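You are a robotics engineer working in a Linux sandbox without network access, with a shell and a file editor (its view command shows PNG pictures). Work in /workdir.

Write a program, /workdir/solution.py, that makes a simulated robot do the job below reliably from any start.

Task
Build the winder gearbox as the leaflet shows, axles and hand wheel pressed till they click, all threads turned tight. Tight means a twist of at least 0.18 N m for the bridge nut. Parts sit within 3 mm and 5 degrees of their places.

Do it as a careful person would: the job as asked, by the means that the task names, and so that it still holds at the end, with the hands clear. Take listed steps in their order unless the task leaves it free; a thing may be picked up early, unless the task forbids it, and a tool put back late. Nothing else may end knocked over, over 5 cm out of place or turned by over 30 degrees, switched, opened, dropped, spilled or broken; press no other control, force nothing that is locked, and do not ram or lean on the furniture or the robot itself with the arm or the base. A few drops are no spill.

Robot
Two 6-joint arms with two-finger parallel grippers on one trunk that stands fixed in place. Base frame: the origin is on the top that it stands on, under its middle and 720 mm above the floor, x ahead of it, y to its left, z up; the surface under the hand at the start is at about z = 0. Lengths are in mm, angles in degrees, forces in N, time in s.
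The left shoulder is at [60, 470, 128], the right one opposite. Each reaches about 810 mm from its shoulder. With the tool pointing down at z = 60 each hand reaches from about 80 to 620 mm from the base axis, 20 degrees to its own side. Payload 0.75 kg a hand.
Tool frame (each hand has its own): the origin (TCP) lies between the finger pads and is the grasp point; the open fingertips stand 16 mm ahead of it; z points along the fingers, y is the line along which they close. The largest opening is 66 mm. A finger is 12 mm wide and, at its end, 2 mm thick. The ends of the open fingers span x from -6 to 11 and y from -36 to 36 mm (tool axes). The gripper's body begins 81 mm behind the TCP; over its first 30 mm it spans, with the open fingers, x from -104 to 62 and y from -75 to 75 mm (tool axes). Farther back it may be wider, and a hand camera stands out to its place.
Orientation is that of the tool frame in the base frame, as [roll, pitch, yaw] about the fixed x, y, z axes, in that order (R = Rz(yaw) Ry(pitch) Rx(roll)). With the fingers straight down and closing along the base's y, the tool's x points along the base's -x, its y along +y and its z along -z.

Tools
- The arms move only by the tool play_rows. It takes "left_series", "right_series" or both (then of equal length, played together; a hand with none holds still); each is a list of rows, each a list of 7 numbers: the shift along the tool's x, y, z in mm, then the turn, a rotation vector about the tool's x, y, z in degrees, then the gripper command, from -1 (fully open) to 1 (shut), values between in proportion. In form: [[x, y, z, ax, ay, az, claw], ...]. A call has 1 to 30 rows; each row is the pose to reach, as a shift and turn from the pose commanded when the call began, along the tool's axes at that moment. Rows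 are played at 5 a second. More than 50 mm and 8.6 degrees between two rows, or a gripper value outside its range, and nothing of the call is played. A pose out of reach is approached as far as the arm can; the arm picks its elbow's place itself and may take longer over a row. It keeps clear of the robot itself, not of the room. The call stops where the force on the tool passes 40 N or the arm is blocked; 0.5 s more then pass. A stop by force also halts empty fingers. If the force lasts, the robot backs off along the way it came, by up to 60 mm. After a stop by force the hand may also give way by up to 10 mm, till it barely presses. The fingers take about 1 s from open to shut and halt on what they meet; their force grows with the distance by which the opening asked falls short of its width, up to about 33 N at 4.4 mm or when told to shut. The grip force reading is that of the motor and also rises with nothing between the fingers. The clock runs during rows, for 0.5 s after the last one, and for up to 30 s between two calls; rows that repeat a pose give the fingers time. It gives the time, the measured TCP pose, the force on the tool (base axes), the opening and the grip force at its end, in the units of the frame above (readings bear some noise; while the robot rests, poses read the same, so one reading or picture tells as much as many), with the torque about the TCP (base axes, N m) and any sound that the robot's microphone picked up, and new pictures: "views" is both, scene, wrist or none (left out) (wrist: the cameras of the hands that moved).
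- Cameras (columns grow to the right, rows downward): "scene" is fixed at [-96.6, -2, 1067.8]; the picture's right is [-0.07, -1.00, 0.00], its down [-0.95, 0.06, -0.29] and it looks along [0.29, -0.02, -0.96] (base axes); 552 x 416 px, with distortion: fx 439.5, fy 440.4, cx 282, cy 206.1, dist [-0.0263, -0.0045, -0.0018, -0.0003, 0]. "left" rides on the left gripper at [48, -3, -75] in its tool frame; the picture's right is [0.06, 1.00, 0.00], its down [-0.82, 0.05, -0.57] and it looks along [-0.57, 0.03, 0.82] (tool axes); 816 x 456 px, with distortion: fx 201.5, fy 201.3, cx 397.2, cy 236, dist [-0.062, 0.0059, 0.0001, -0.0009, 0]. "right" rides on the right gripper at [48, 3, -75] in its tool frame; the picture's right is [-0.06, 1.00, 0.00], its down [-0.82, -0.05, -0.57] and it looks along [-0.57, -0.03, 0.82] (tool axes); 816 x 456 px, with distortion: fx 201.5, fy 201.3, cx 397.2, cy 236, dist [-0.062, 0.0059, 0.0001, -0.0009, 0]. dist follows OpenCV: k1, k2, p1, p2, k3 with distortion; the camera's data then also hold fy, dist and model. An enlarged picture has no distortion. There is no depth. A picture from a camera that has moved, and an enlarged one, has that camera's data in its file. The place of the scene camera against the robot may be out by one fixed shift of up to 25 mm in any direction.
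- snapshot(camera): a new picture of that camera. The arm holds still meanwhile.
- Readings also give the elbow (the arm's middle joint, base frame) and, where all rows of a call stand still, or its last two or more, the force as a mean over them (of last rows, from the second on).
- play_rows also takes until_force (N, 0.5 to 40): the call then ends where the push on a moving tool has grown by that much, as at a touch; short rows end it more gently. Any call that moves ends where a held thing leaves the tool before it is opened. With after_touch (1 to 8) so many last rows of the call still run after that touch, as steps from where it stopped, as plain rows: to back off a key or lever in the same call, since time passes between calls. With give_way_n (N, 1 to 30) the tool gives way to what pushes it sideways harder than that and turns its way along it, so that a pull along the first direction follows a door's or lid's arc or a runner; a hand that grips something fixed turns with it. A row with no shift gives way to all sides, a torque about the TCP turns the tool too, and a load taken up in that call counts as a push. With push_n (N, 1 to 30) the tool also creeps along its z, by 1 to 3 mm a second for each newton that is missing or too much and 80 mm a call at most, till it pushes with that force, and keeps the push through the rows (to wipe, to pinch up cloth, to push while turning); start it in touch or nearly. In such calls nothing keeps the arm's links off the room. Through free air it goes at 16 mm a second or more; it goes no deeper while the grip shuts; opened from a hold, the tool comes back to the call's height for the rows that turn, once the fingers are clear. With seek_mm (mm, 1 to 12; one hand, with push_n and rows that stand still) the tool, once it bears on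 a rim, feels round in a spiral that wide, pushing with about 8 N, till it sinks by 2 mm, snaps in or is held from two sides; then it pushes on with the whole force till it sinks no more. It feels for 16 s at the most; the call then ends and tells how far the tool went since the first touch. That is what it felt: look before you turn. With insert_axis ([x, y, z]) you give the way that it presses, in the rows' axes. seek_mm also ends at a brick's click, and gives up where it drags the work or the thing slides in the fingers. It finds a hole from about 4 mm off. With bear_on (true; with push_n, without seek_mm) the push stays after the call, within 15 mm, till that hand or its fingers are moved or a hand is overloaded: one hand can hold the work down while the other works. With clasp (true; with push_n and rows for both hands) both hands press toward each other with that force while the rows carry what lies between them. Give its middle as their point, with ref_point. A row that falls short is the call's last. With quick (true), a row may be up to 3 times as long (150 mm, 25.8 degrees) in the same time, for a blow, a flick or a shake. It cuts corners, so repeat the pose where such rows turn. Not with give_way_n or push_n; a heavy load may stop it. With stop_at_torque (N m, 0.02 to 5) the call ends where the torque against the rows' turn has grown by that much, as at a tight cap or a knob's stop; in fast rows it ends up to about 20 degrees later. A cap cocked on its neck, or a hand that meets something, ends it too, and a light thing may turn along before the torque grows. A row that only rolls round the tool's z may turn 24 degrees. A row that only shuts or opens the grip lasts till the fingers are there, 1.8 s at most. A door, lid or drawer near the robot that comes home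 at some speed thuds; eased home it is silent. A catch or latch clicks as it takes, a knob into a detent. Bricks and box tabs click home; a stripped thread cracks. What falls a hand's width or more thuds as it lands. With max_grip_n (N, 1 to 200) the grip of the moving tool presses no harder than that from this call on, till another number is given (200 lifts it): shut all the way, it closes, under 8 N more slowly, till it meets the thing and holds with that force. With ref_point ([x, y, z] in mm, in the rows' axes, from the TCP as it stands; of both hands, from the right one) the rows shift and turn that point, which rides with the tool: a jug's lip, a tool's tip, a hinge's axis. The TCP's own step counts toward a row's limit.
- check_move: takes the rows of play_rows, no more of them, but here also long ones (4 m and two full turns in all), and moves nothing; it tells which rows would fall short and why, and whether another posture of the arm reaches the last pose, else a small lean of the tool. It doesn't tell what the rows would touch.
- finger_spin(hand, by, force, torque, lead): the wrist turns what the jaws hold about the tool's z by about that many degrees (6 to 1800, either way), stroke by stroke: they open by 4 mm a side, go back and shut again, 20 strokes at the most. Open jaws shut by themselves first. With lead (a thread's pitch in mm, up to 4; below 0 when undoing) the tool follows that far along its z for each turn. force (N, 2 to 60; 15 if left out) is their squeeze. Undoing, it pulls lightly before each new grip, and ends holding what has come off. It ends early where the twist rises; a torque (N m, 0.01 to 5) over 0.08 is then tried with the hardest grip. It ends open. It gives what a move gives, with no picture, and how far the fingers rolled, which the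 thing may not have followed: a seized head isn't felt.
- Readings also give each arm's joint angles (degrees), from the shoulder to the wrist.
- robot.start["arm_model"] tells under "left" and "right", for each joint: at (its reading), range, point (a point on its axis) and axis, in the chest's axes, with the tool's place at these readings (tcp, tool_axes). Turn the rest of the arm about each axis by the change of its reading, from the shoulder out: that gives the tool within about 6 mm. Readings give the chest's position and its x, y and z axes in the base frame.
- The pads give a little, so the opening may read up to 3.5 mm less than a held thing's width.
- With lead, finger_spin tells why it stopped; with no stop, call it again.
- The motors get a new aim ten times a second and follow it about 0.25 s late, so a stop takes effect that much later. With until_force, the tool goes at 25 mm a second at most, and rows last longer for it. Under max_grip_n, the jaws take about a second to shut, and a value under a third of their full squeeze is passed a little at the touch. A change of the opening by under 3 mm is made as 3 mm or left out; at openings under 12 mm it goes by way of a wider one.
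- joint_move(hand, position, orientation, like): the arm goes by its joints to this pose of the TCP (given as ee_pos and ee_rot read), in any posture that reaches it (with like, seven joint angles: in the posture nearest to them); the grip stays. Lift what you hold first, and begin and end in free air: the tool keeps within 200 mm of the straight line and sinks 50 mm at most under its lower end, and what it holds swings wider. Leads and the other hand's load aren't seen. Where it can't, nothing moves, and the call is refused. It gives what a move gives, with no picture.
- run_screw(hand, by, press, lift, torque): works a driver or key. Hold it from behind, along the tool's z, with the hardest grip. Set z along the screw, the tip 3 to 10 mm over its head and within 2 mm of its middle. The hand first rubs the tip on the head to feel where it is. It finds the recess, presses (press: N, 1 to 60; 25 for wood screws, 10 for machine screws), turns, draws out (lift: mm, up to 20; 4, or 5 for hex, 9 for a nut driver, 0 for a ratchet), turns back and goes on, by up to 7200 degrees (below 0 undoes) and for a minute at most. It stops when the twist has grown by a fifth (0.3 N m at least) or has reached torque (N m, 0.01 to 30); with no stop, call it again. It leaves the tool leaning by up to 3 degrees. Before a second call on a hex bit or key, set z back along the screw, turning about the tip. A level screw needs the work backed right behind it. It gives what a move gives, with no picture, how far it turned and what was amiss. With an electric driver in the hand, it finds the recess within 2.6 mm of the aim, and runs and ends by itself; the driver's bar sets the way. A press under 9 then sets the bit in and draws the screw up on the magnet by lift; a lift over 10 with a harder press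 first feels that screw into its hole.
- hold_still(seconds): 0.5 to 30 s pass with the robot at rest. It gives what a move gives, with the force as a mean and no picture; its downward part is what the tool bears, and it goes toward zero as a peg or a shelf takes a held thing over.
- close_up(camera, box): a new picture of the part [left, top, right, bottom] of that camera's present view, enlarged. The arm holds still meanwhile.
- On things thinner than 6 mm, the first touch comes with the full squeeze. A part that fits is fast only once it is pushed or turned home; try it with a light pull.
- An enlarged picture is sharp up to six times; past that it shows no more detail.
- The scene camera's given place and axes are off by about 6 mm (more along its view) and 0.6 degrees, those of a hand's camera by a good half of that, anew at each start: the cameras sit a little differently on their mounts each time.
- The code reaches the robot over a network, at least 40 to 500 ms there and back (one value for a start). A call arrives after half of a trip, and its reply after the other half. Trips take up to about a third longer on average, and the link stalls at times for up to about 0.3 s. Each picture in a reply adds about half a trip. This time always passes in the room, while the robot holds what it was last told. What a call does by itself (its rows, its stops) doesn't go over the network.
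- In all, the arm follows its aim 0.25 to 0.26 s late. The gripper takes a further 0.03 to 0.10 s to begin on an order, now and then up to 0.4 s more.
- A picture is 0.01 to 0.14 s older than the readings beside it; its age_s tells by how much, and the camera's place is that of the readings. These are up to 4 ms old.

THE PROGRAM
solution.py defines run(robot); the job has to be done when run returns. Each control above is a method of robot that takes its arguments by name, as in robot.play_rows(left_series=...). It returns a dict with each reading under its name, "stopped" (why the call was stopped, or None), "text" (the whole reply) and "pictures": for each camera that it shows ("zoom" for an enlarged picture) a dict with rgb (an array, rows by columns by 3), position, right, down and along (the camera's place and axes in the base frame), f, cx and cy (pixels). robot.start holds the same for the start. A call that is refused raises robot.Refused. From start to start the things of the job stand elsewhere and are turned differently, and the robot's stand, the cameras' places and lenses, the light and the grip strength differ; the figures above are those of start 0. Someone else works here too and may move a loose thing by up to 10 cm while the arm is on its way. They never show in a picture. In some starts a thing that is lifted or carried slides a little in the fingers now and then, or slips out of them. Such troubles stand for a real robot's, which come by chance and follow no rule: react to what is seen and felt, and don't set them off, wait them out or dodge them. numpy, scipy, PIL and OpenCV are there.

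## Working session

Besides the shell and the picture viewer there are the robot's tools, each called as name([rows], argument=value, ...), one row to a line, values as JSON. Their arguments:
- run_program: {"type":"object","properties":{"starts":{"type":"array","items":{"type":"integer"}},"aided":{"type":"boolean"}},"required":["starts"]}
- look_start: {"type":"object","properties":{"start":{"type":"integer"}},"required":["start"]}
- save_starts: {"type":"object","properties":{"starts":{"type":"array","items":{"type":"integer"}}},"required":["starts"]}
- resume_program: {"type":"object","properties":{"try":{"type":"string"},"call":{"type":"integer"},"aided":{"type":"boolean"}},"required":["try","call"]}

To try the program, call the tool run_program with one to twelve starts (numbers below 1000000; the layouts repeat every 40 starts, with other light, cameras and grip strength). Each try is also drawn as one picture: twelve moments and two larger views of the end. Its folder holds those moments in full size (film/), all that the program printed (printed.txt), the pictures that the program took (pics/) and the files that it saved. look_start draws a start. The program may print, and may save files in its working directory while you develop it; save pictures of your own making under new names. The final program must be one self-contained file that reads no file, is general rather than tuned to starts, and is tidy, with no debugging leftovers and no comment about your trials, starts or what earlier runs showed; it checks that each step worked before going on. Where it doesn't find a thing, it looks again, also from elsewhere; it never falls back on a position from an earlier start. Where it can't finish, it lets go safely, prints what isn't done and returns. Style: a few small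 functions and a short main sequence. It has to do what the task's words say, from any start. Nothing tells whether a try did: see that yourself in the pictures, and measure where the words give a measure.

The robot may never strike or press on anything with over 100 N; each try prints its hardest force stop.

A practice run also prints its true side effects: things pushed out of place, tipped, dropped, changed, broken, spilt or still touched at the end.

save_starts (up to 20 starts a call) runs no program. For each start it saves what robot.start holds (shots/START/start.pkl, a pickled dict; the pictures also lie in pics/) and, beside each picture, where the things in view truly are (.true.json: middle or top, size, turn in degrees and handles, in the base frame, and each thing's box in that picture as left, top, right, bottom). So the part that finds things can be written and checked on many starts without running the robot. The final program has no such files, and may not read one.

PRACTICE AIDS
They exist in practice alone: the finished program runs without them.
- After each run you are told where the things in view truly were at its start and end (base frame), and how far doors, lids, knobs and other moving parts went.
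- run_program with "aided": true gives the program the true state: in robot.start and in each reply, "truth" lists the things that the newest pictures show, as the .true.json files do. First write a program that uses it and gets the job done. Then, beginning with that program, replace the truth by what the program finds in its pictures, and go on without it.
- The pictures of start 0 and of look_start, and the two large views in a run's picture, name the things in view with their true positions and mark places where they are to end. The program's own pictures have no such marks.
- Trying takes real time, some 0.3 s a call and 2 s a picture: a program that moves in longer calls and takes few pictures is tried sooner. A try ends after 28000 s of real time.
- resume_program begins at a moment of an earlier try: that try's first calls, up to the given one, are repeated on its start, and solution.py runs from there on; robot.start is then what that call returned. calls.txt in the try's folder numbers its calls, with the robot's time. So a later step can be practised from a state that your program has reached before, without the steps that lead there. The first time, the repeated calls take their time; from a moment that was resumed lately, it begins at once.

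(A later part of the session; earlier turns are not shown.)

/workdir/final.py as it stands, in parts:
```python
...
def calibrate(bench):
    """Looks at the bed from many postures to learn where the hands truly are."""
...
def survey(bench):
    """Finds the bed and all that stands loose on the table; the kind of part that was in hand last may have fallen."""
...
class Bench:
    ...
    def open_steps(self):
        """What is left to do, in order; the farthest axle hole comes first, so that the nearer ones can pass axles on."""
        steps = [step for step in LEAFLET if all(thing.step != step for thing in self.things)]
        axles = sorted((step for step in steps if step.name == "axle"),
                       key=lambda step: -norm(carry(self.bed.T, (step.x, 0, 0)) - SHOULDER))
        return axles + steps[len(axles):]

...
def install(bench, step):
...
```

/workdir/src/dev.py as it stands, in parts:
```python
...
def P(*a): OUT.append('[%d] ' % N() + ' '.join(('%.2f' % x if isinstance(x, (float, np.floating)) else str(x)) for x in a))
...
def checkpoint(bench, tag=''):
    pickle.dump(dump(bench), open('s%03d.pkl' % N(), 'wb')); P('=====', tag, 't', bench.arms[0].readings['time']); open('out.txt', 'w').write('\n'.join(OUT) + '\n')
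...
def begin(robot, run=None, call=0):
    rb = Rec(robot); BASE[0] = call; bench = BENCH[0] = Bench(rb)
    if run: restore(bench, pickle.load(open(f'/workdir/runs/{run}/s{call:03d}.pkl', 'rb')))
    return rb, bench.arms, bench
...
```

View /workdir/tmp/a.png

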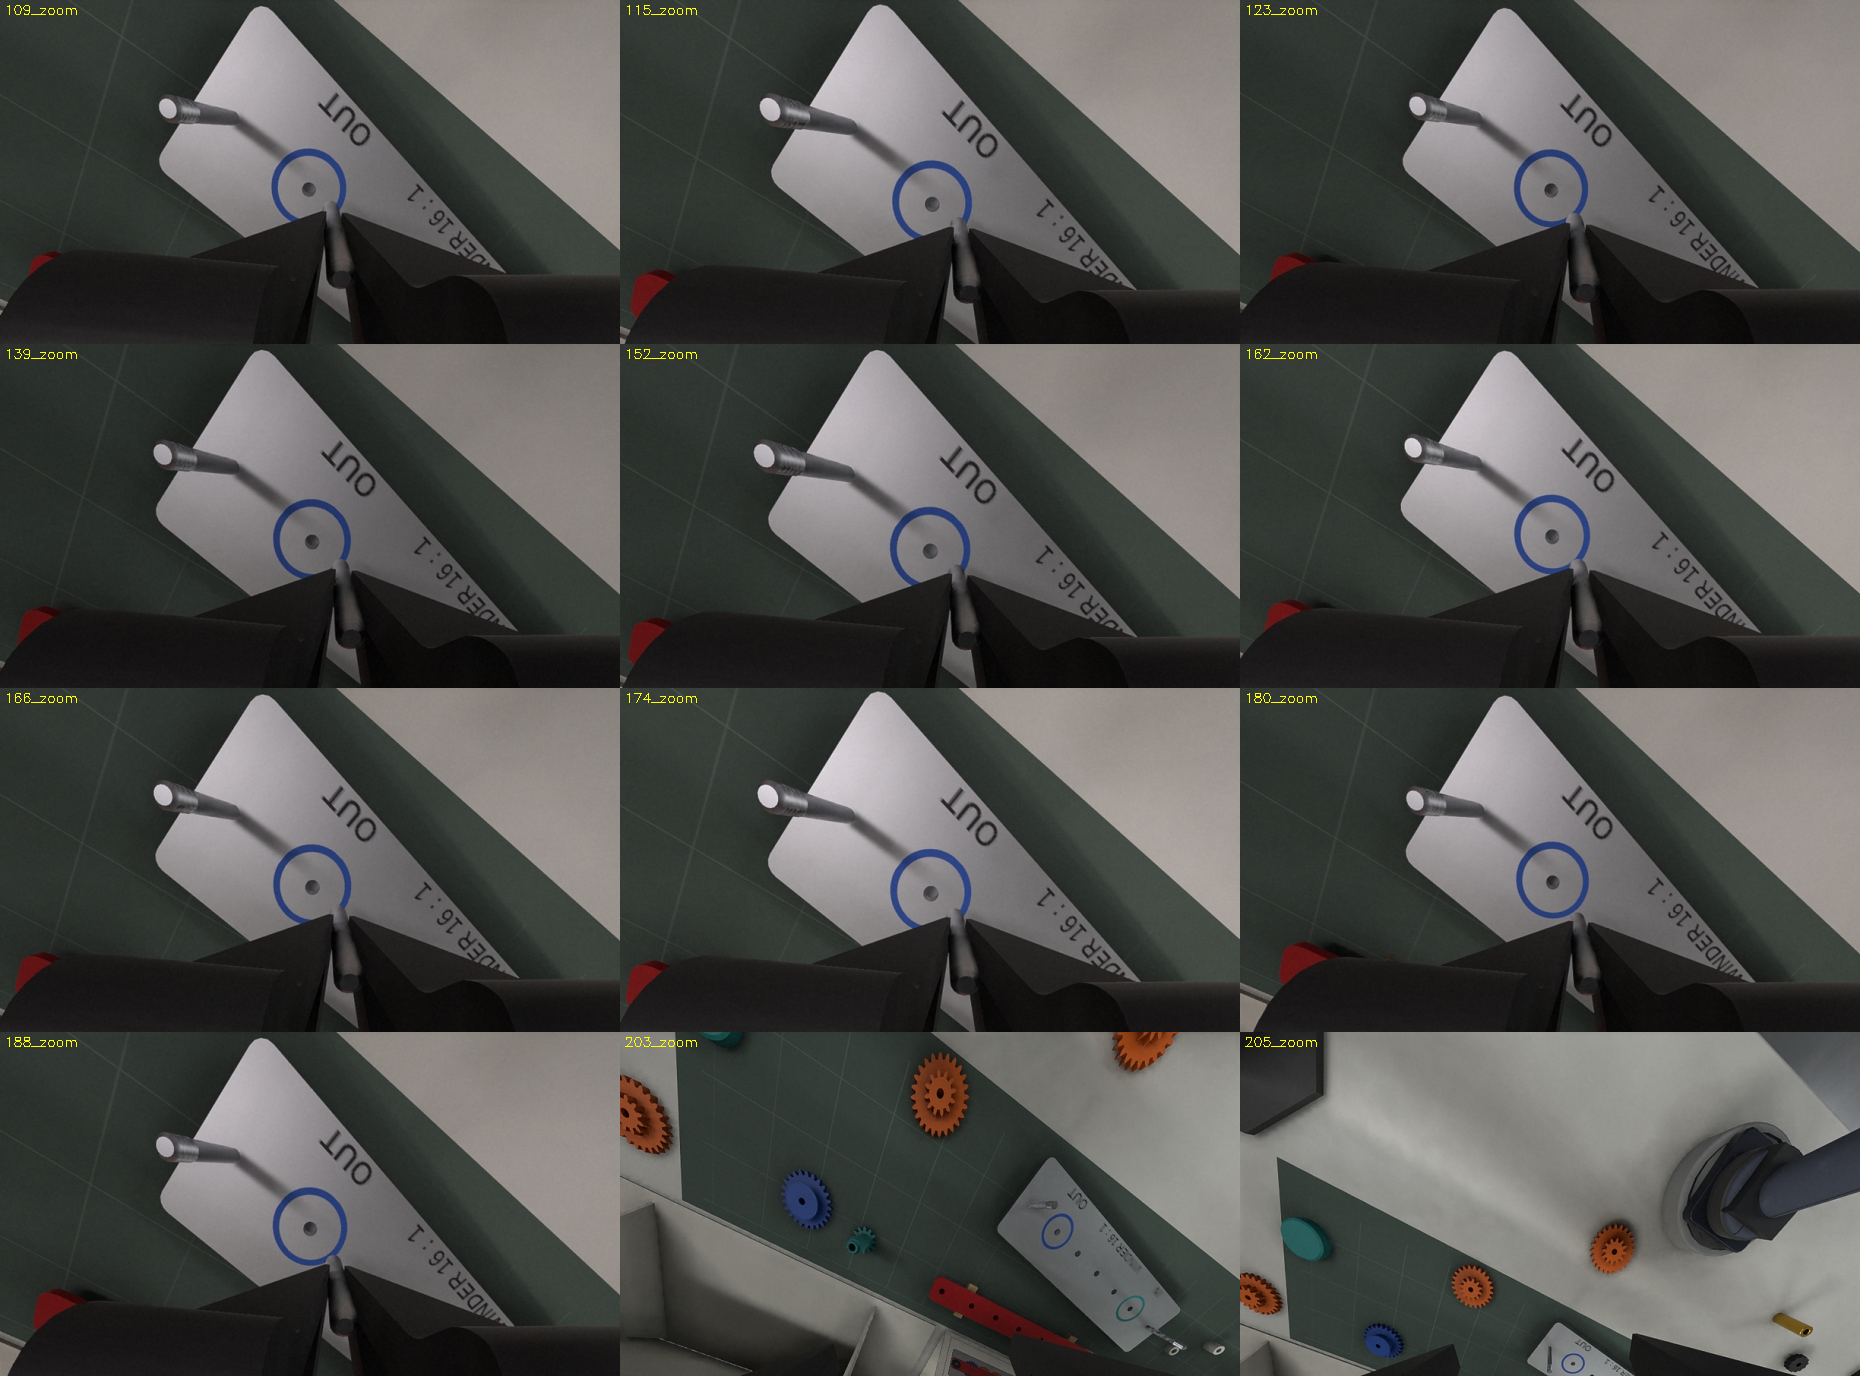

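```bash
cd /workdir && cat src/d_arm.py src/dev.py tmp/mk.sh tmp/full.sh
```

```text
# ---------------------------------------------------------------- one arm


class Trouble(Exception):
    """A step went wrong."""


class Arm:
    """Moves in true poses: `fault` holds the offsets of its joints and of its hand."""

    def __init__(self, robot, side, readings):
        self.robot, self.side, self.readings = robot, side, readings
        self.name = "left" if side > 0 else "right"
        self.fault, self.mount = np.zeros(12), MOUNT[side]
        self.astray, self.fingers_seen = True, False
        self.opening, self.command, self.lag = 66.0, None, np.zeros(3)
        self.clicks, self.pops, self.snapped = 0, 0, False

    def call(self, control, **arguments):
        try:
            reply = getattr(self.robot, control)(**arguments)
        except self.robot.Refused as refusal:
            raise Trouble(refusal) from None
        self.readings.update(reply)
        for sound in re.findall("snap|pop", " ".join(re.findall("^heard.*", reply["text"], re.MULTILINE))):
            self.snapped = sound == "snap"
            self.clicks += 1 if self.snapped else -1
            self.pops += not self.snapped
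        return reply

    def reading(self, key):
        return self.readings[f"{self.name}_{key}"]

    @property
    def q(self):
        turn = Rotation.from_euler("xyz", self.reading("ee_rot"), degrees=True).as_rotvec(degrees=True)
        return joints_for(pose(self.reading("ee_pos"), turn), self.side)

    @property
    def T(self):
        return self.tool(self.q, self.fault)

    @property
    def width(self):
        return self.reading("gripper_width")

    @property
    def torque(self):
        return self.reading("moment")[2]

    @property
    def repose(self):
        """The aims under which the arm stays where it is and pushes on nothing."""
        q = np.delete(self.reading("joint angles"), 2) * (-self.side, 1, 1, -self.side, 1, -self.side)
        return q + sag(q)

    def tool(self, q, fault):
        return tool_at(q + fault[:6], self.side) @ twist(fault[6:])

    def levers(self, point):
        return levers(self.q + self.fault[:6], self.side, point)

    def leads(self, point, force):
        return leads(self.q + self.fault[:6], self.side, point, force)

    def aim(self, T):
        q = joints_for(T @ inv(twist(self.fault[6:])), self.side) - self.fault[:6]
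        return q + sag(q)

    def jump(self, q):
        """Goes to these joint aims by the robot's own planner, which also makes the command known."""
        T = tool_at(q, self.side)
        self.call("joint_move", hand=self.name, position=T[:3, 3].tolist(), like=self.reading("joint angles"),
                  orientation=Rotation.from_matrix(T[:3, :3]).as_euler("xyz", degrees=True).tolist())
        self.command, self.astray = q, False

    def series(self, aims):
        """These joint aims as the rows of one call."""
        origin = inv(tool_at(self.command, self.side))
        rows = [[*untwist(origin @ tool_at(q, self.side)).tolist(), 1 - self.opening / 33] for q in aims]
        return {self.name + "_series": rows}

    def reaches(self, poses):
        return "fall short" not in self.call("check_move", **self.series(map(self.aim, poses)))["text"]

    def play(self, keys, **options):
        """Plays joint aims, one a row, with more rows between those that lie too far apart."""
        aims = []
        for a, b in zip([self.command, *keys], keys):
            step = untwist(inv(tool_at(a, self.side)) @ tool_at(b, self.side))
            rows = max(norm(step[:3]) / 45, norm(step[3:]) / 8) if any(a[:5] != b[:5]) else 0
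            aims += list(np.linspace(a, b, int(rows) + 2)[1:])
        for batch in (aims[i:i + 30] for i in range(0, len(aims), 30)):
            reply = self.call("play_rows", **self.series(batch), views="none", **options)
            self.command = batch[-1]
            if reply["stopped"] or "out of reach" in reply["text"]:
                self.command, self.astray = self.q + (0 if reply["stopped"] else sag(self.q)), True
                raise Trouble(reply["stopped"] or f"the {self.name} arm does not reach")

    def travel(self, T, rest=2):
        """Goes through free air, swinging round the shoulder, the wrist the way its joints allow."""
        if self.astray:
            self.jump(self.repose)
        start, end, axis = self.command, self.aim(T), SHOULDER * [1, self.side, 0]
        a, b = (tool_at(q, self.side)[:3, 3] - axis for q in (start, end))
        ends = np.array([(np.radians(heading(p)), norm(p[:2]), p[2]) for p in (a, b)])
        turn = abs(end - start)
        count = int(max(norm(np.diff(ends, axis=0) * (ends[:, 1].max(), 1, 1)) / 35, turn.max() / 5,
                        turn[[0, 3, 5]].sum() / 7)) + 1
        aims = []
        for share in np.arange(1, count + 1) / count:
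            angle, radius, z = ends[0] + (ends[1] - ends[0]) * share
            step = tool_at(start + (end - start) * share, self.side)
            step[:3, 3] = axis + (min(radius * np.cos(angle), max(a[0], b[0], 220)), radius * np.sin(angle), z)
            aims.append(joints_for(step, self.side))
        self.play(aims + [end] * rest)

    def glide(self, T, step=10, rest=2, **options):
        """Goes in a straight line from where the tool is, leading each joint by its friction."""
        origin = self.T
        way = untwist(inv(origin) @ T)
        count = int(max(norm(way[:3]) / step, norm(way[3:]) / 5)) + 1
        aims = np.array([self.aim(origin @ twist(way * i / count)) for i in range(count + 1)])
        aims = list(aims[1:] + FRICTION * np.clip((aims[1:] - aims[0]) / 0.15, -1, 1))
        self.play(aims + aims[-1:] * rest, **options)

    def lower(self, T, step=5, rest=1):
        """Glides down through free air and learns how far the fingertips trail."""
        self.glide(pose(-self.lag) @ T, step, rest)
        off = carry(self.T, TIP) - carry(T, TIP)
        self.lag = np.clip(self.lag + off * (0.5, 0.5, 0.7), (-2, -2, -5), (2, 2, 5))

    def centre(self, point, target, within, way=None):
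        """Aims a point of the tool at the target by the wrist alone; returns how far it then has to go along `way`.

        The joints stick and slip, so the fewer of them move, the truer is the way: by default that of the shoulder."""
        turns = urge = np.zeros(2)
        for count in range(14):
            place = carry(self.T, point)
            levers = self.levers(place)
            steps = np.linalg.solve(np.c_[levers[1] if way is None else way, levers[3], levers[4]], target - place)
            stuck = abs(steps[1:] - turns) < 0.25 * abs(turns)
            rest, turns, urge = steps[0], steps[1:], (urge + 0.05 * np.sign(turns)) * stuck
            off = abs(turns) * norm(levers[3:5], axis=1)
            P('  centre', off * np.sign(turns))
            if norm(off) < within * (1 + count / 12):
                break
            lead = (turns + np.clip(0.7 * turns, -0.14, 0.14) + urge) * (off > within / 2)
            self.play([self.repose + np.r_[0, 0, 0, lead, 0]] * 2)
        return rest

    def dip(self, point, target, depth):
        """Lowers a point of the tool so far past the target by the shoulder alone."""
        turn = self.centre(point, target, 0.6) + depth / norm(self.levers(target)[1])
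        leads = np.sign(turn) * np.r_[0, np.linspace(0.4, FRICTION[1] + abs(turn), 7)]
        self.play([self.repose + lead * SHOULDER_ALONE for lead in leads])

    def rise(self, z, rest=0):
        """Lifts the fingertips straight up to this height."""
        self.glide(pose(UP * max(15, z - carry(self.T, TIP)[2])) @ self.T, 15, rest)

    def click(self, point, most):
        """Bears down ever harder till it snaps; returns False if nothing was there to bear on.

        The shoulder does the work; the other joints are led by just what they yield, so that they drag nothing aside."""
        force, base, floor = 0, self.repose, carry(self.T, TIP)[2] - 8
        shoulder = max(self.command[1], base[1] + FRICTION[1])
        while not self.snapped and force < most and self.reading("ft_force")[2] < 33:
            if carry(self.T, TIP)[2] < floor:
                return False
            shoulder += 0.35
            per_newton = self.leads(point, -UP)
            force = max(0, (shoulder - FRICTION[1] - self.repose[1]) / per_newton[1])
            q0 = self.q
            self.play([np.where(SHOULDER_ALONE, shoulder, base + force * per_newton)] * 3)
            P('  bear', force, self.q - q0, self.reading('ft_force'), self.reading('moment'), carry(self.T, TIP) - point)
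        P('click', self.snapped, force, self.reading('ft_force'), carry(self.T, TIP) - point)
        return True

    def ease(self, point):
        """Takes the load off all joints at once and lifts, so that the fingertips have no time to drag."""
        aims = self.repose + self.leads(point, 10 * UP)
        self.play([aims, aims - 2 * SHOULDER_ALONE])

    def push(self, force, point):
        """Bears down on a point harder by this force."""
        lead = self.leads(point, -force * UP)
        self.play([self.command + lead * share for share in (0.5, 1, 1, 1)])

    def roll(self, angle, step, **options):
        """Turns the last joint alone to this angle; returns whether no torque stopped it."""
        angles = np.linspace(self.command[5], angle, int(abs(angle - self.command[5]) / step) + 2)[1:]
        try:
            self.play([np.r_[self.command[:5], a] for a in angles], **options)
        except Trouble as stop:
            if "torque" not in str(stop):
                raise
            return False
        return True

    def grip(self, opening, **options):
        rows = 2 + int(abs(self.width - opening) / 12)
        self.opening = opening
        self.play([self.command] * rows, **options)

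    def look(self, points=None):
        """An enlarged picture that takes in these points, or all that lies below the hand."""
        T, size = self.T @ self.mount, np.array([816, 456])
        uv = np.array([(198, 5), (596, 223)])
        if points is not None:
            p = carry(inv(T), points)
            xy = np.clip(p[:, :2] / np.maximum(p[:, 2:], 1), -2, 2)
            uv = xy * (1 + BARREL * np.minimum((xy ** 2).sum(1, keepdims=True), 3)) * FOCAL + CENTRE
        half = size / 2 * np.clip(((np.ptp(uv, axis=0) + 10) / size).max(), 1 / 6, 0.8)
        middle = np.clip((uv.min(0) + uv.max(0)) / 2, half, size - half)
        box = [int(round(edge)) for edge in (*(middle - half), *(middle + half))]
        picture = self.call("close_up", camera=self.name, box=box)["pictures"]["zoom"]
        return View(picture, T, Thing("fingers", self.T, shape=Fingers(self.width)))

    def find_fingers(self):
        """Learns how the camera sits on its mount from where it sees the fingers."""
        edges = moved(self.T, Fingers(self.width).edges(None))
        view = self.look(carry(self.T, TIP + [(x, y, 0) for x in (-25, 25) for y in (-60, 60)]))
        moves = np.array([move + UP * z for move in grid(9, 1) for z in np.arange(-15, 16, 1.5)]) @ self.T[:3, :3].T
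        best = pose(moves[match(view, edges, moves, 0.7).argmax()])
        found, share = fit(view, best @ self.T @ pose(TIP), moved(best, edges), np.repeat([5, 0.2], 3), (1.5, 1, 0.7))
        if share > 0.6:
            self.mount, self.fingers_seen = pose(TIP) @ inv(found) @ self.T @ self.mount, True


FOCAL, CENTRE, BARREL = 201.5, (397.2, 236), -0.062


import pickle, os, time, traceback
np.set_printoptions(suppress=True, linewidth=200, precision=2)
LOG = []; OUT = []; BASE = [0]
class Rec:
    def __init__(s, robot): s.r = robot; s.start = robot.start; s.Refused = robot.Refused; s.last = robot.start; LOG.append(('start', {}, robot.start))
    def __getattr__(s, n):
        def f(**k):
            try: r = getattr(s.r, n)(**k)
            except Exception as e: P('REFUSED', n, str(e)[:200]); raise
            LOG.append((n, k, {a: b for a, b in r.items() if a != 'pictures'}))
            if 'left_ee_pos' in r: s.last = r
            if r.get('stopped'): P('STOP', r['stopped'][:200])
            for l in r['text'].split('\n'):
                if l.startswith('heard'): P(l)
            return r
        return f
def N(): return len(LOG) - 1 + BASE[0]
def P(*a): OUT.append('[%d] ' % N() + ' '.join(('%.2f' % x if isinstance(x, (float, np.floating)) else str(x)) for x in a))
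VIEWS = []
def save():
    for n, k, r in LOG: r.pop('pictures', None) if n != 'start' else None
    pickle.dump(LOG, open('log.pkl', 'wb')); open('out.txt', 'w').write('\n'.join(OUT) + '\n'); pickle.dump(VIEWS, open('views.pkl', 'wb'))
def mark(v, pts, name, im=None, col=(0, 0, 255)):
    if im is None: im = (255 * ((v.rgb[..., ::-1] - 8) / 255) ** 0.7).astype(np.uint8).copy()
    for u in v.pixels(pts[:, :3]): cv2.circle(im, (int(u[0] * 8), int(u[1] * 8)), 7, col, -1, cv2.LINE_AA, 3)
    cv2.imwrite('m%03d_%s.jpg' % (N(), name), im); return im
def say(A, tag):
    r = A.robot.last; extra = [l for l in r['text'].split('\n') if not l.startswith(('left_', 'right_', 'chest', 'time', 'left joints', 'right joints', 'stops so', 'stopped'))]
    P(tag, 't', r['time'], 'at', A.T[:3, 3], 'F', A.reading('ft_force'), 'M', A.reading('moment'), 'w', A.width, '|', (r['stopped'] or '')[:110], extra or '')
def tip(tag, f):
    P(tag, untwist(inv(f.bench.bed.T @ f.seat) @ f.part.T)[:5], 'F', f.arm.reading('ft_force'), 'w', f.arm.width)
def dump(bench):
    idx = lambda b: None if b is None else ('arm', b.side) if isinstance(b, Arm) else bench.things.index(b)
    return dict(arms=[{n: np.copy(getattr(a, n)) if n in ('fault', 'mount') else getattr(a, n) for n in a.__dict__ if n not in ('robot', 'readings')} for a in bench.arms],
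                things=[(t.name, t.at.copy(), idx(t.base), {k: v for k, v in ((k, tuple(v) if isinstance(v, tuple) else v) for k, v in t.__dict__.items()) if k not in ('name', 'at', 'base', 'shape')}) for t in bench.things],
                other={k: tuple(v) if isinstance(v, tuple) else [t.at for t in v] if k == 'rests' else v for k, v in bench.__dict__.items() if k not in ('arms', 'bed', 'rack', 'things')})
def checkpoint(bench, tag=''):
    pickle.dump(dump(bench), open('s%03d.pkl' % N(), 'wb')); P('=====', tag, 't', bench.arms[0].readings['time']); open('out.txt', 'w').write('\n'.join(OUT) + '\n')
def restore(bench, st):
    arms = bench.arms
    for a, d in zip(arms, st['arms']):
        if 'snaps' in d: d['clicks'] = d.pop('snaps') - d.get('pops', 0)
        a.__dict__.update(d)
    things = [Thing(n, at) for n, at, *_ in st['things']]
    for t, (_, _, b, extra) in zip(things, st['things']):
        t.base = None if b is None else things[b] if isinstance(b, int) else arms[b[1] < 0]; t.__dict__.update(extra); t.step = t.step and Step(*t.step)
    for t, (*_, extra) in zip(things, st['things']):
        if 'place_yaw' in extra: t.stance = t.place_yaw, t.lean
        if 'tight' not in extra: t.tight = bool(t.step)
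    st['other'].pop('slack_nuts', 0)
    bench.bed, bench.rack = things[:2]; bench.things = things; bench.__dict__.update(st['other']); bench.rests = [Thing('rest', T) for T in bench.rests]; bench.last = Step(*st['other'].get('last', LEAFLET[0])); return bench
BENCH = [None]
def begin(robot, run=None, call=0):
    rb = Rec(robot); BASE[0] = call; bench = BENCH[0] = Bench(rb)
    if run: restore(bench, pickle.load(open(f'/workdir/runs/{run}/s{call:03d}.pkl', 'rb')))
    return rb, bench.arms, bench
_fit, _look = fit, Arm.look
def fit(view, T, edges, *a):
    F, share = _fit(view, T, edges, *a); import sys; who = sys._getframe(1).f_code.co_name
    if who != 'fitted': P('  fit', who, len(edges), share, untwist(inv(T) @ F)[[0, 1, 2, 5]])
    if len(edges) and who != 'fitted': mark(view, moved(F @ inv(T), edges), who)
    return F, share
def look(self, points=None):
    v = _look(self, points); import sys
    VIEWS.append(dict(n=N(), who=sys._getframe(1).f_code.co_name, side=self.side, T=v.T, tool=self.T, q=self.q, width=self.width, f=v.f, centre=v.centre, state=dump(BENCH[0]) if BENCH[0] else None, truth=LOG[-1][2].get('truth'))); return v
Arm.look = look
def guarded(f):
    def run(robot):
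        try: f(robot)
        except Exception: P(traceback.format_exc()[-900:])
        finally:
            if BENCH[0]: checkpoint(BENCH[0], 'end')
            save()
    return run
GL=[]; _glide=Arm.glide
def glide(self, T, step=10, rest=2, **o):
    q0=self.q; c0=self.command; goal=self.aim(T)
    try: _glide(self, T, step, rest, **o)
    finally: GL.append(dict(n=N(), side=self.side, q0=q0, c0=c0, goal=goal, c=self.command, q=self.q, step=step, rest=rest, F=self.reading('ft_force'))); pickle.dump(GL, open('gl.pkl','wb'))
Arm.glide=glide
cd /workdir; cat src/[a-w]_*.py src/dev.py src/x_exp.py - > solution.py
cd /workdir; sh tmp/mk.sh <<'EOF'
@guarded
def run(robot):
    rb, arms, bench = begin(robot)
    main(bench)
EOF
```

```bash
cd /workdir && cat src/x_exp.py; grep -n "LIMIT" src/*.py; sh tmp/mk.sh <<'EOF'
LIMIT = 1
@guarded
def run(robot):
    rb, arms, bench = begin(robot)
    calibrate(bench); survey(bench)
    checkpoint(bench, 'surveyed')
    step = bench.open_steps()[0]
    try:
        install(bench, step)
    except Trouble as t:
        P('TROUBLE', t)
EOF
```

```text
LIMIT = 7
def snap(bench, arm, part, m=25, tag='done'):
    v = arm.look(part.cage(m)); mark(v, v.outline([part], bench.things), tag); return v
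def truths(*names):
    for t in LOG[-1][2].get('truth') or []:
        if any(n in t['name'] for n in names): P('   truth', t['name'], t['centre'], t['size'], 'yaw', t['yaw'], 'tilt', t['tilt'], t.get('foot_top_z'))
src/h_job.py:643:    for _ in range(LIMIT):
src/x_exp.py:1:LIMIT = 7
```

run_program(starts=[67], aided=true)

```text
start 67: the program ran to its end; ended at 239 s after 96 calls; force stops 0; side effects: none; picture: runs/100_start67/film.png
truly, at the start (base frame, mm): gearbox bed middle [247.0, 38.0, 39.0], turned -99.0 degrees; short spacer middle [273.0, 227.0, 4.0], turned -59.0 degrees; medium spacer middle [244.0, 273.0, 9.0], turned -179.0 degrees; long spacer middle [267.0, 366.0, 13.0], turned 70.0 degrees; input gear middle [338.0, -221.0, 34.0], turned 165.0 degrees; double gear middle [335.0, -441.0, 9.0], turned -130.0 degrees; double gear middle [88.0, -65.0, 9.0], turned -100.0 degrees; double gear middle [201.0, -197.0, 9.0], turned -56.0 degrees; output gear middle [330.0, -287.0, 10.0], turned -71.0 degrees; pillar middle [54.0, 184.0, 24.0], turned 110.0 degrees; pillar middle [297.0, 440.0, 24.0], turned -176.0 degrees; gearbox bridge middle [344.0, -2.0, 15.0], turned -89.0 degrees; gear axle middle [346.0, 395.0, 38.0], turned -92.0 degrees; gear axle middle [345.0, 357.0, 38.0], turned -92.0 degrees; gear axle middle [343.0, 319.0, 38.0], turned -92.0 degrees; gear axle middle [342.0, 281.0, 38.0], turned -92.0 degrees
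truly, at the end (base frame, mm): gearbox bed middle [247.0, 38.0, 39.0], turned -99.0 degrees; short spacer middle [273.0, 227.0, 4.0], turned -59.0 degrees; medium spacer middle [244.0, 273.0, 9.0], turned -179.0 degrees; long spacer middle [267.0, 366.0, 13.0], turned 70.0 degrees; input gear middle [338.0, -221.0, 34.0], turned 165.0 degrees; double gear middle [335.0, -441.0, 9.0], turned -130.0 degrees; double gear middle [88.0, -65.0, 9.0], turned -100.0 degrees; double gear middle [201.0, -197.0, 9.0], turned -56.0 degrees; output gear middle [330.0, -287.0, 10.0], turned -71.0 degrees; pillar middle [54.0, 184.0, 24.0], turned 110.0 degrees; pillar middle [297.0, 440.0, 24.0], turned -176.0 degrees; gearbox bridge middle [344.0, -2.0, 15.0], turned -89.0 degrees; gear axle middle [346.0, 395.0, 38.0], turned -92.0 degrees; gear axle middle [344.0, 358.0, 38.0], turned -92.0 degrees; gear axle middle [343.0, 320.0, 38.0], turned -92.0 degrees; gear axle middle [342.0, 282.0, 38.0], turned -92.0 degrees
```

```bash
cd /workdir; cut -c1-220 runs/100_start67/out.txt | tail -60; head -96 runs/099_start67/calls.txt | tail -25; tail -25 runs/100_start67/calls.txt
```

```text
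[18] rings [-72.7, 72.7]
[22]   fit find_fingers 124 1.00 [ 0.45  0.15 -0.31 -0.08]
[23] rings [-72.7, 72.7]
[25] rings [72.7]
[28] rings [-72.7, 72.7]
[30] rings [-72.7, 72.7]
[33] rings [-72.7, 72.7]
[33] calibrated [0.99 0.97 0.96 0.94 0.97 0.98 0.95 0.97 0.96 0.98] [ 0.07  0.03  0.32  0.54 -0.71  1.64] [-0.59  0.39 -0.31  1.84 -0.1  -0.58] [248.02  39.86   0.    -0.    -0.   -99.36]
[57] bed there 0.88
[57] found rack 0.51 [342.89 320.37   0.  ] -91.70
[57] found bridge 0.57 [344.3    0.17  12.  ] -89.00
[57] found double gear 0.52 [ 201.86 -194.44    0.  ] 18.75
[57] found double gear 0.33 [ 336.61 -438.86    0.  ] 3.75
[57] found double gear 0.33 [ 88.64 -63.08   0.  ] 3.75
[57] found output gear 0.45 [ 330.96 -286.04    0.  ] 3.75
[57] found hand wheel 0.61 [ 236.69 -379.04    0.  ] 0.00
[57] found input gear 0.49 [ 339.16 -219.94    0.  ] 0.00
[57] found pillar 0.57 [295.77 441.65   0.  ] 0.00
[57] found pillar 0.55 [ 54.83 184.49   0.  ] 0.00
[57] found nut 0.59 [ 89.43 261.01   0.  ] 22.50
[57] found nut 0.57 [338.17 191.19   0.  ] 22.50
[57] found long spacer 0.77 [267.68 367.38   0.  ] 0.00
[61]   fit settle 192 0.56 [-0.17 -0.22  0.47 -0.03]
[63]   fit settle 193 0.56 [ 0.24  0.24  0.5  -0.  ]
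[63] confirm [267.89 367.81  -1.31]
[63] found medium spacer 0.78 [244.3  273.86   0.  ] 0.00
[65]   fit settle 180 0.53 [ 0.15 -0.01  0.39  0.01]
[67]   fit settle 181 0.64 [-0.01 -0.27  0.43 -0.01]
[67] confirm [244.44 273.85   0.42]
[67] found short spacer 0.81 [272.82 228.02   0.  ] 0.00
[69]   fit settle 168 0.59 [ 0.09 -0.25  0.45 -0.01]
[71]   fit settle 169 0.52 [-0.02  0.32  0.43  0.01]
[71] confirm [273.76 228.54   0.23]
[71] ===== surveyed t 188.70
[71] move axle [340.63 244.41   6.  ] 2.96 left (-8, 45, 210) True
[73] unhindered 6 0
[74]   fit settle 239 0.89 [ 0.05 -1.52 -0.41 -1.44]
[74]   fit settle 114 0.91 [ 0.82 -0.01 -0.14 -0.02]
[76]   fit settle 167 0.93 [ 0.32  0.01 -0.3  -0.04]
[76]   fit settle 114 0.89 [ 0.06  0.71 -0.08  0.01]
[78] gripped 4.70 [ 0.56  0.18 25.9 ]
[80] ===== held t 208.20
[84]   fit see_held 119 0.73 [ 0.08  0.   -0.03  0.01]
[84] held 0.38 0.30 [-0.05 -0.13 -0.02] [ 0.05 -0.06  0.03]
[84]   fit see_bed 367 0.73 [ 0.03  0.8  -0.15  0.03]
[84]   bed 0.87
[85]   centre [-0.94  0.98]
[86]   centre [0.04 0.41]
[87] enter [ 0.12 -0.32  5.54 -0.88  0.4 ] F [-0.9, 2.5, 2.7] w 4.70
[88] down [0.37 0.14 2.04 0.05 0.11] F [6.8, -14.2, 2.4] w 4.70
[89]   bear 2.96 [-0.01 -0.03  0.05 -0.   -0.02 -0.  ] [-2.2, 5.6, 3.1] [-0.18, 0.01, -0.03] [-0.32  0.05 25.93]
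[90]   bear 5.92 [ 0.01  0.01 -0.   -0.01  0.09  0.01] [-2.8, 3.5, 5.6] [-0.16, -0.13, 0.02] [-0.43  0.38 25.82]
[91]   bear 8.88 [ 0.    0.01  0.01 -0.   -0.01  0.  ] [-2.5, 5.3, 9.1] [-0.18, 0.01, -0.01] [-0.43  0.38 25.72]
[92] heard: snap
[92]   bear 11.00 [ 0.02  0.21 -0.14 -0.01  0.03  0.03] [-3.4, 8.6, 11.4] [-0.22, -0.06, -0.04] [-0.25  0.21 24.52]
[92] click True 11.00 [-3.4, 8.6, 11.4] [-0.25  0.21 24.52]
[96]   fit see_bed 525 0.77 [-0.33 -0.21 -0.1   0.  ]
[96]   bed 0.86
[96] seated 1.71
[96] ===== end t 238.90
72 180.4 s close_up
73 187.6 s play_rows
74 187.8 s check_move
75 187.9 s close_up
76 190.6 s play_rows
77 190.8 s close_up
78 193.6 s play_rows
79 195.2 s play_rows
80 196.5 s play_rows
81 197.9 s play_rows
82 204.6 s play_rows
83 206.8 s play_rows
84 209.3 s play_rows
85 209.5 s close_up
86 212.5 s play_rows
87 214.8 s play_rows
88 216.2 s play_rows
89 217.7 s play_rows
90 219.8 s play_rows
91 219.9 s close_up
92 222.8 s play_rows
93 223.8 s play_rows
94 224.9 s play_rows
95 227.2 s play_rows
96 228.6 s play_rows
72 197.0 s play_rows
73 197.2 s check_move
74 197.4 s close_up
75 200.5 s play_rows
76 200.7 s close_up
77 204.0 s play_rows
78 205.7 s play_rows
79 206.9 s play_rows
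80 208.2 s play_rows
81 214.9 s play_rows
82 217.2 s play_rows
83 219.7 s play_rows
84 219.8 s close_up
85 223.7 s play_rows
86 224.8 s play_rows
87 227.1 s play_rows
88 228.4 s play_rows
89 229.7 s play_rows
90 230.9 s play_rows
91 232.2 s play_rows
92 233.5 s play_rows
93 234.3 s play_rows
94 236.4 s play_rows
95 238.9 s play_rows
96 239.1 s close_up
```

```bash
cd /workdir && paste <(head -90 runs/099_start67/calls.txt) <(head -90 runs/100_start67/calls.txt) | awk '{print}' | sed -n 1,90p | awk '{printf "%s %s %s | %s %s %s\n",$1,$2,$4,$5,$6,$8}' | sed -n 1,75p | column -c 200; cat runs/099_start67/pics/109_zoom.json; echo; ls runs/100_start67 runs/100_start67/pics | tr '\n' ' '; cat src/c_vision.py
```

```text
{"position": [208.8, -42.2, 168.4], "right": [-0.5718, 0.8201, 0.0206], "down": [0.7398, 0.5046, 0.4449], "along": [0.3544, 0.2697, -0.8953], "f": 410.9, "cx": 422.7, "cy": 381.3, "age_s": 0.022}
runs/100_start67: calls.txt film film.png gl.pkl log.pkl m007_find_fingers.jpg m022_find_fingers.jpg m061_settle.jpg m063_settle.jpg m065_settle.jpg m067_settle.jpg m069_settle.jpg m071_settle.jpg m074_settle.jpg m076_settle.jpg m084_held.jpg m084_see_bed.jpg m084_see_held.jpg m096_see_bed.jpg out.txt pics printed.txt s071.pkl s080.pkl s096.pkl solution.py views.pkl  runs/100_start67/pics: 000_left.json 000_left.png 000_right.json 000_right.png 000_scene.json 000_scene.png 006_zoom.json 006_zoom.png 009_zoom.json 009_zoom.png 010_zoom.json 010_zoom.png 013_zoom.json 013_zoom.png 017_zoom.json 017_zoom.png 020_zoom.json 020_zoom.png 024_zoom.json 024_zoom.png 030_zoom.json 030_zoom.png 031_zoom.json 031_zoom.png 034_zoom.json 034_zoom.png 038_zoom.json 038_zoom.png 041_zoom.json 041_zoom.png 045_zoom.json 045_zoom.png 051_zoom.json 051_zoom.png 053_zoom.json 053_zoom.png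 056_zoom.json 056_zoom.png 058_zoom.json 058_zoom.png 061_zoom.json 061_zoom.png 066_zoom.json 066_zoom.png 068_zoom.json 068_zoom.png 070_zoom.json 070_zoom.png 073_zoom.json 073_zoom.png 075_zoom.json 075_zoom.png 080_zoom.json 080_zoom.png 082_zoom.json 082_zoom.png 085_zoom.json 085_zoom.png 087_zoom.json 087_zoom.png 089_zoom.json 089_zoom.png 092_zoom.json 092_zoom.png 095_zoom.json 095_zoom.png 098_zoom.json 098_zoom.png 107_zoom.json 107_zoom.png 120_zoom.json 120_zoom.png 

# ---------------------------------------------------------------- pictures


class View:
    """A picture taken from the pose T, with the fingers that stand in it."""

    def __init__(self, picture, T, fingers):
        self.rgb = picture["rgb"].astype(np.float32) + 8
        self.f = np.array([picture["f"], picture.get("fy", picture["f"])])
        self.centre = np.array([picture["cx"], picture["cy"]])
        self.T, self.fingers, self.slopes = T, fingers, {}
        self.size, self.white = np.array(self.rgb.shape[1::-1]), np.percentile(self.rgb[::4, ::4], 90, axis=(0, 1))

    def pixels(self, points, camera=None):
        p = carry(inv(self.T if camera is None else camera), points)
        return np.clip(p[..., :2] / np.maximum(p[..., 2:], 1e-3), -9, 9) * self.f + self.centre

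    def sample(self, uv, image=None):
        """Colours at an array of pixels, NaN outside the picture."""
        uv = uv.astype(np.float32)
        return cv2.remap(self.rgb if image is None else image, uv[..., 0], uv[..., 1], cv2.INTER_LINEAR,
                         borderMode=cv2.BORDER_CONSTANT, borderValue=(np.nan,) * 4)

    def colours(self, points):
        return np.nan_to_num(self.sample(self.pixels(points)[None])[0], nan=1)

    def plan(self, z):
        """A map of what lies at the height z round the picture's middle: its cells and their log colours."""
        ray = self.T[:3, :3] @ np.r_[(self.size / 2 - self.centre) / self.f, 1]
        cells = self.T[:3, 3] + ray * (z - self.T[2, 3]) / ray[2] + square(270)
        return cells, np.log(self.sample(self.pixels(cells)))

    def hides(self, points, screens):
        """Which points lie outside the picture, or behind the fingers or one of `screens`."""
        back = (self.T[:3, 3] - points)[:, None]
        rays = points[:, None] + unit(back) * SIGHT_STEPS[:, None]
        near_rays = rays + unit(back) * np.maximum(norm(back, axis=2, keepdims=True) - 200, 0)
        hidden = (abs(self.pixels(points) / self.size - 0.5) > 0.495).any(1)
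        for thing in screens:
            hidden |= (thing.gap(rays) < -0.05).any(1)
        return hidden | (self.fingers.gap(near_rays) < 0.3).any(1)

    def outline(self, things, screens=()):
        """The edges of these things that should show."""
        found = [moved(thing.T, thing.shape.edges(carry(inv(thing.T), self.T[:3, 3]))) for thing in things]
        edges = np.vstack(found)
        return edges[~self.hides(edges[:, :3], {*things, *screens})]

    def across(self, edges):
        """Each edge point's pixel, the way across the edge there, and the pixels per mm."""
        uv = self.pixels(edges[:, :3])
        along = self.pixels(edges[:, :3] + 0.1 * edges[:, 3:]) - uv
        depth = carry(inv(self.T), edges[:, :3])[:, 2:]
        return uv, unit(along[:, ::-1] * [1, -1]), self.f[0] / np.maximum(depth, 10)


SIGHT_STEPS = np.r_[0.5, 1, 2, 3, np.arange(4, 60, 2), np.arange(60, 260, 5)]


def moved(T, edges):
    return np.c_[carry(T, edges[:, :3]), edges[:, 3:] @ T[:3, :3].T]


def trace(view, edges, reach):
    """Finds each edge within `reach` mm: its pixel, and the way across it, scaled to mm and by trust."""
    uv, normal, scale = view.across(edges)
    offsets = np.arange(-reach - 1, reach + 1, 0.1)
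    line = uv[:, None] + (normal * scale)[:, None] * offsets[:, None]
    aside = (normal[:, ::-1] * [1, -1] * scale)[:, None]
    colours = np.mean([view.sample(line + aside * s) for s in (-0.25, 0, 0.25)], axis=0)
    sigma = max(1.2, 10 / np.median(scale))
    slope = np.nan_to_num(norm(gaussian_filter1d(colours, sigma, axis=1, order=1), axis=2))
    contrast = np.nan_to_num(2.5 * sigma * slope / gaussian_filter1d(colours.mean(2), sigma, axis=1))
    peak = (slope >= np.roll(slope, 1, 1)) & (slope > np.roll(slope, -1, 1)) & (abs(offsets) < reach)
    merit = peak * np.minimum(contrast, 0.3) * np.exp(-(offsets / reach) ** 2)
    rows, best = np.arange(len(uv)), np.clip(merit.argmax(1), 1, len(offsets) - 2)
    a, b, c = (slope[rows, best + i] for i in (-1, 0, 1))
    offset = offsets[best] + 0.1 * np.clip((a - c) / (2 * (a - 2 * b + c) - 1e-9), -1, 1)
    trust = (merit[rows, best] > 0) * np.clip(contrast[rows, best] / 0.15 - 0.3, 0, 1)
    return uv + normal * scale * offset[:, None], normal / scale * trust[:, None]


def fit(view, T, edges, doubt, reaches=(1.5, 1.0, 0.6, 0.4)):
    """Refines the pose T of what has these edges; `doubt` is how far each freedom may be off.

    Returns the pose and the share of the edges that were met."""
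    if len(edges) < 12:
        return T, 0.0
    edges, x = moved(inv(T), edges), np.zeros(6)
    for reach in reaches:
        uv, normal = trace(view, moved(T @ twist(x), edges), reach)

        def misfit(x):
            off = view.pixels(carry(T @ twist(x), edges[:, :3])) - uv
            return np.r_[(off * normal).sum(1), 0.05 * len(edges) ** 0.5 * x / doubt]

        x = least_squares(misfit, x, loss=lambda z: lenient(z, len(edges)), f_scale=reach / 3, max_nfev=20).x
    trust = norm(normal * view.across(moved(T @ twist(x), edges))[2], axis=1)
    return T @ twist(x), np.mean(trust * (abs(misfit(x)[:-6]) < 0.25 * trust))


def lenient(z, count):
    """A loss that forgives outliers among the first `count` residuals only."""
    loss = np.array([z, np.ones_like(z), np.zeros_like(z)])
    t = 1 + z[:count]
    loss[:, :count] = np.log(t), 1 / t, -1 / t ** 2
    return loss


def match(view, edges, moves, blur):
    """How well the picture bears out these edges, shifted by each of `moves`: up to 1."""
    if len(edges) < 12:
        return np.zeros(len(moves))
    if len(moves) > 400:
        return np.concatenate([match(view, edges, half, blur) for half in np.array_split(moves, 2)])
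    _, normal, scale = view.across(edges)
    sigma = max(0.8, round(2 * blur * np.median(scale)) / 2)
    if sigma not in view.slopes:
        smooth = cv2.GaussianBlur(np.log(view.rgb), (0, 0), sigma)
        view.slopes = {sigma: [cv2.Sobel(smooth, -1, i, 1 - i) * sigma * 0.3 for i in (1, 0)]}
    uv = view.pixels(edges[:, :3] + moves[:, None])
    gx, gy = (np.nan_to_num(view.sample(uv, slope)) for slope in view.slopes[sigma])
    across, whole = ((gx * normal[:, :1] + gy * normal[:, 1:]) ** 2).sum(2), (gx ** 2 + gy ** 2).sum(2)
    return ((2 * across - whole) / (whole + 0.08 ** 2)).mean(1)


def grid(reach, step):
    x, y = np.meshgrid(*[np.arange(-reach, reach + step / 2, step)] * 2)
    return np.c_[x.ravel(), y.ravel(), 0 * x.ravel()]


def square(reach):
    """The cells of a map."""
    count = int(reach / 1.5)
    return grid(count * 1.5, 1.5).reshape(2 * count + 1, -1, 3)


def resemblance(field, pattern):
    """How like the pattern a map is round each cell, up to 1."""
    def mean(image, kernel):
        return cv2.filter2D(image.astype(np.float32), -1, kernel / kernel.sum())

    known, filled = ~np.isnan(field), np.nan_to_num(field)
    shares, means, squares = ([mean(image, np.maximum(sign * pattern, 0)) for sign in (1, -1)]
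                              for image in (known, filled, filled ** 2))
    seen = np.minimum(*shares) > 0.8
    means, squares = (np.array(sums) / np.maximum(shares, 0.5) for sums in (means, squares))
    return seen * (means[0] - means[1]) / 2 / np.sqrt(abs(squares.mean(0) - means.mean(0) ** 2) + 0.05 ** 2)


def unrepeated(scores, offset):
    """What a map of scores has beyond those so far off on either side: nothing along an endless edge."""
    spread, cells = cv2.dilate(scores, np.ones((9, 9))), np.round(offset[1::-1] / 1.5).astype(int)
    return scores - np.maximum(np.roll(spread, cells, (0, 1)), np.roll(spread, -cells, (0, 1)))


def peaks(cells, scores, count):
    """The highest summits of a map, as (score, place)."""
    summits = np.where(scores >= cv2.dilate(scores, np.ones((11, 11))), scores, -1).ravel()
    return [(summits[i], cells.reshape(-1, 3)[i]) for i in np.argsort(-summits)[:count]]


def first(pair):
    return pair[0]bash: column: command not found
```

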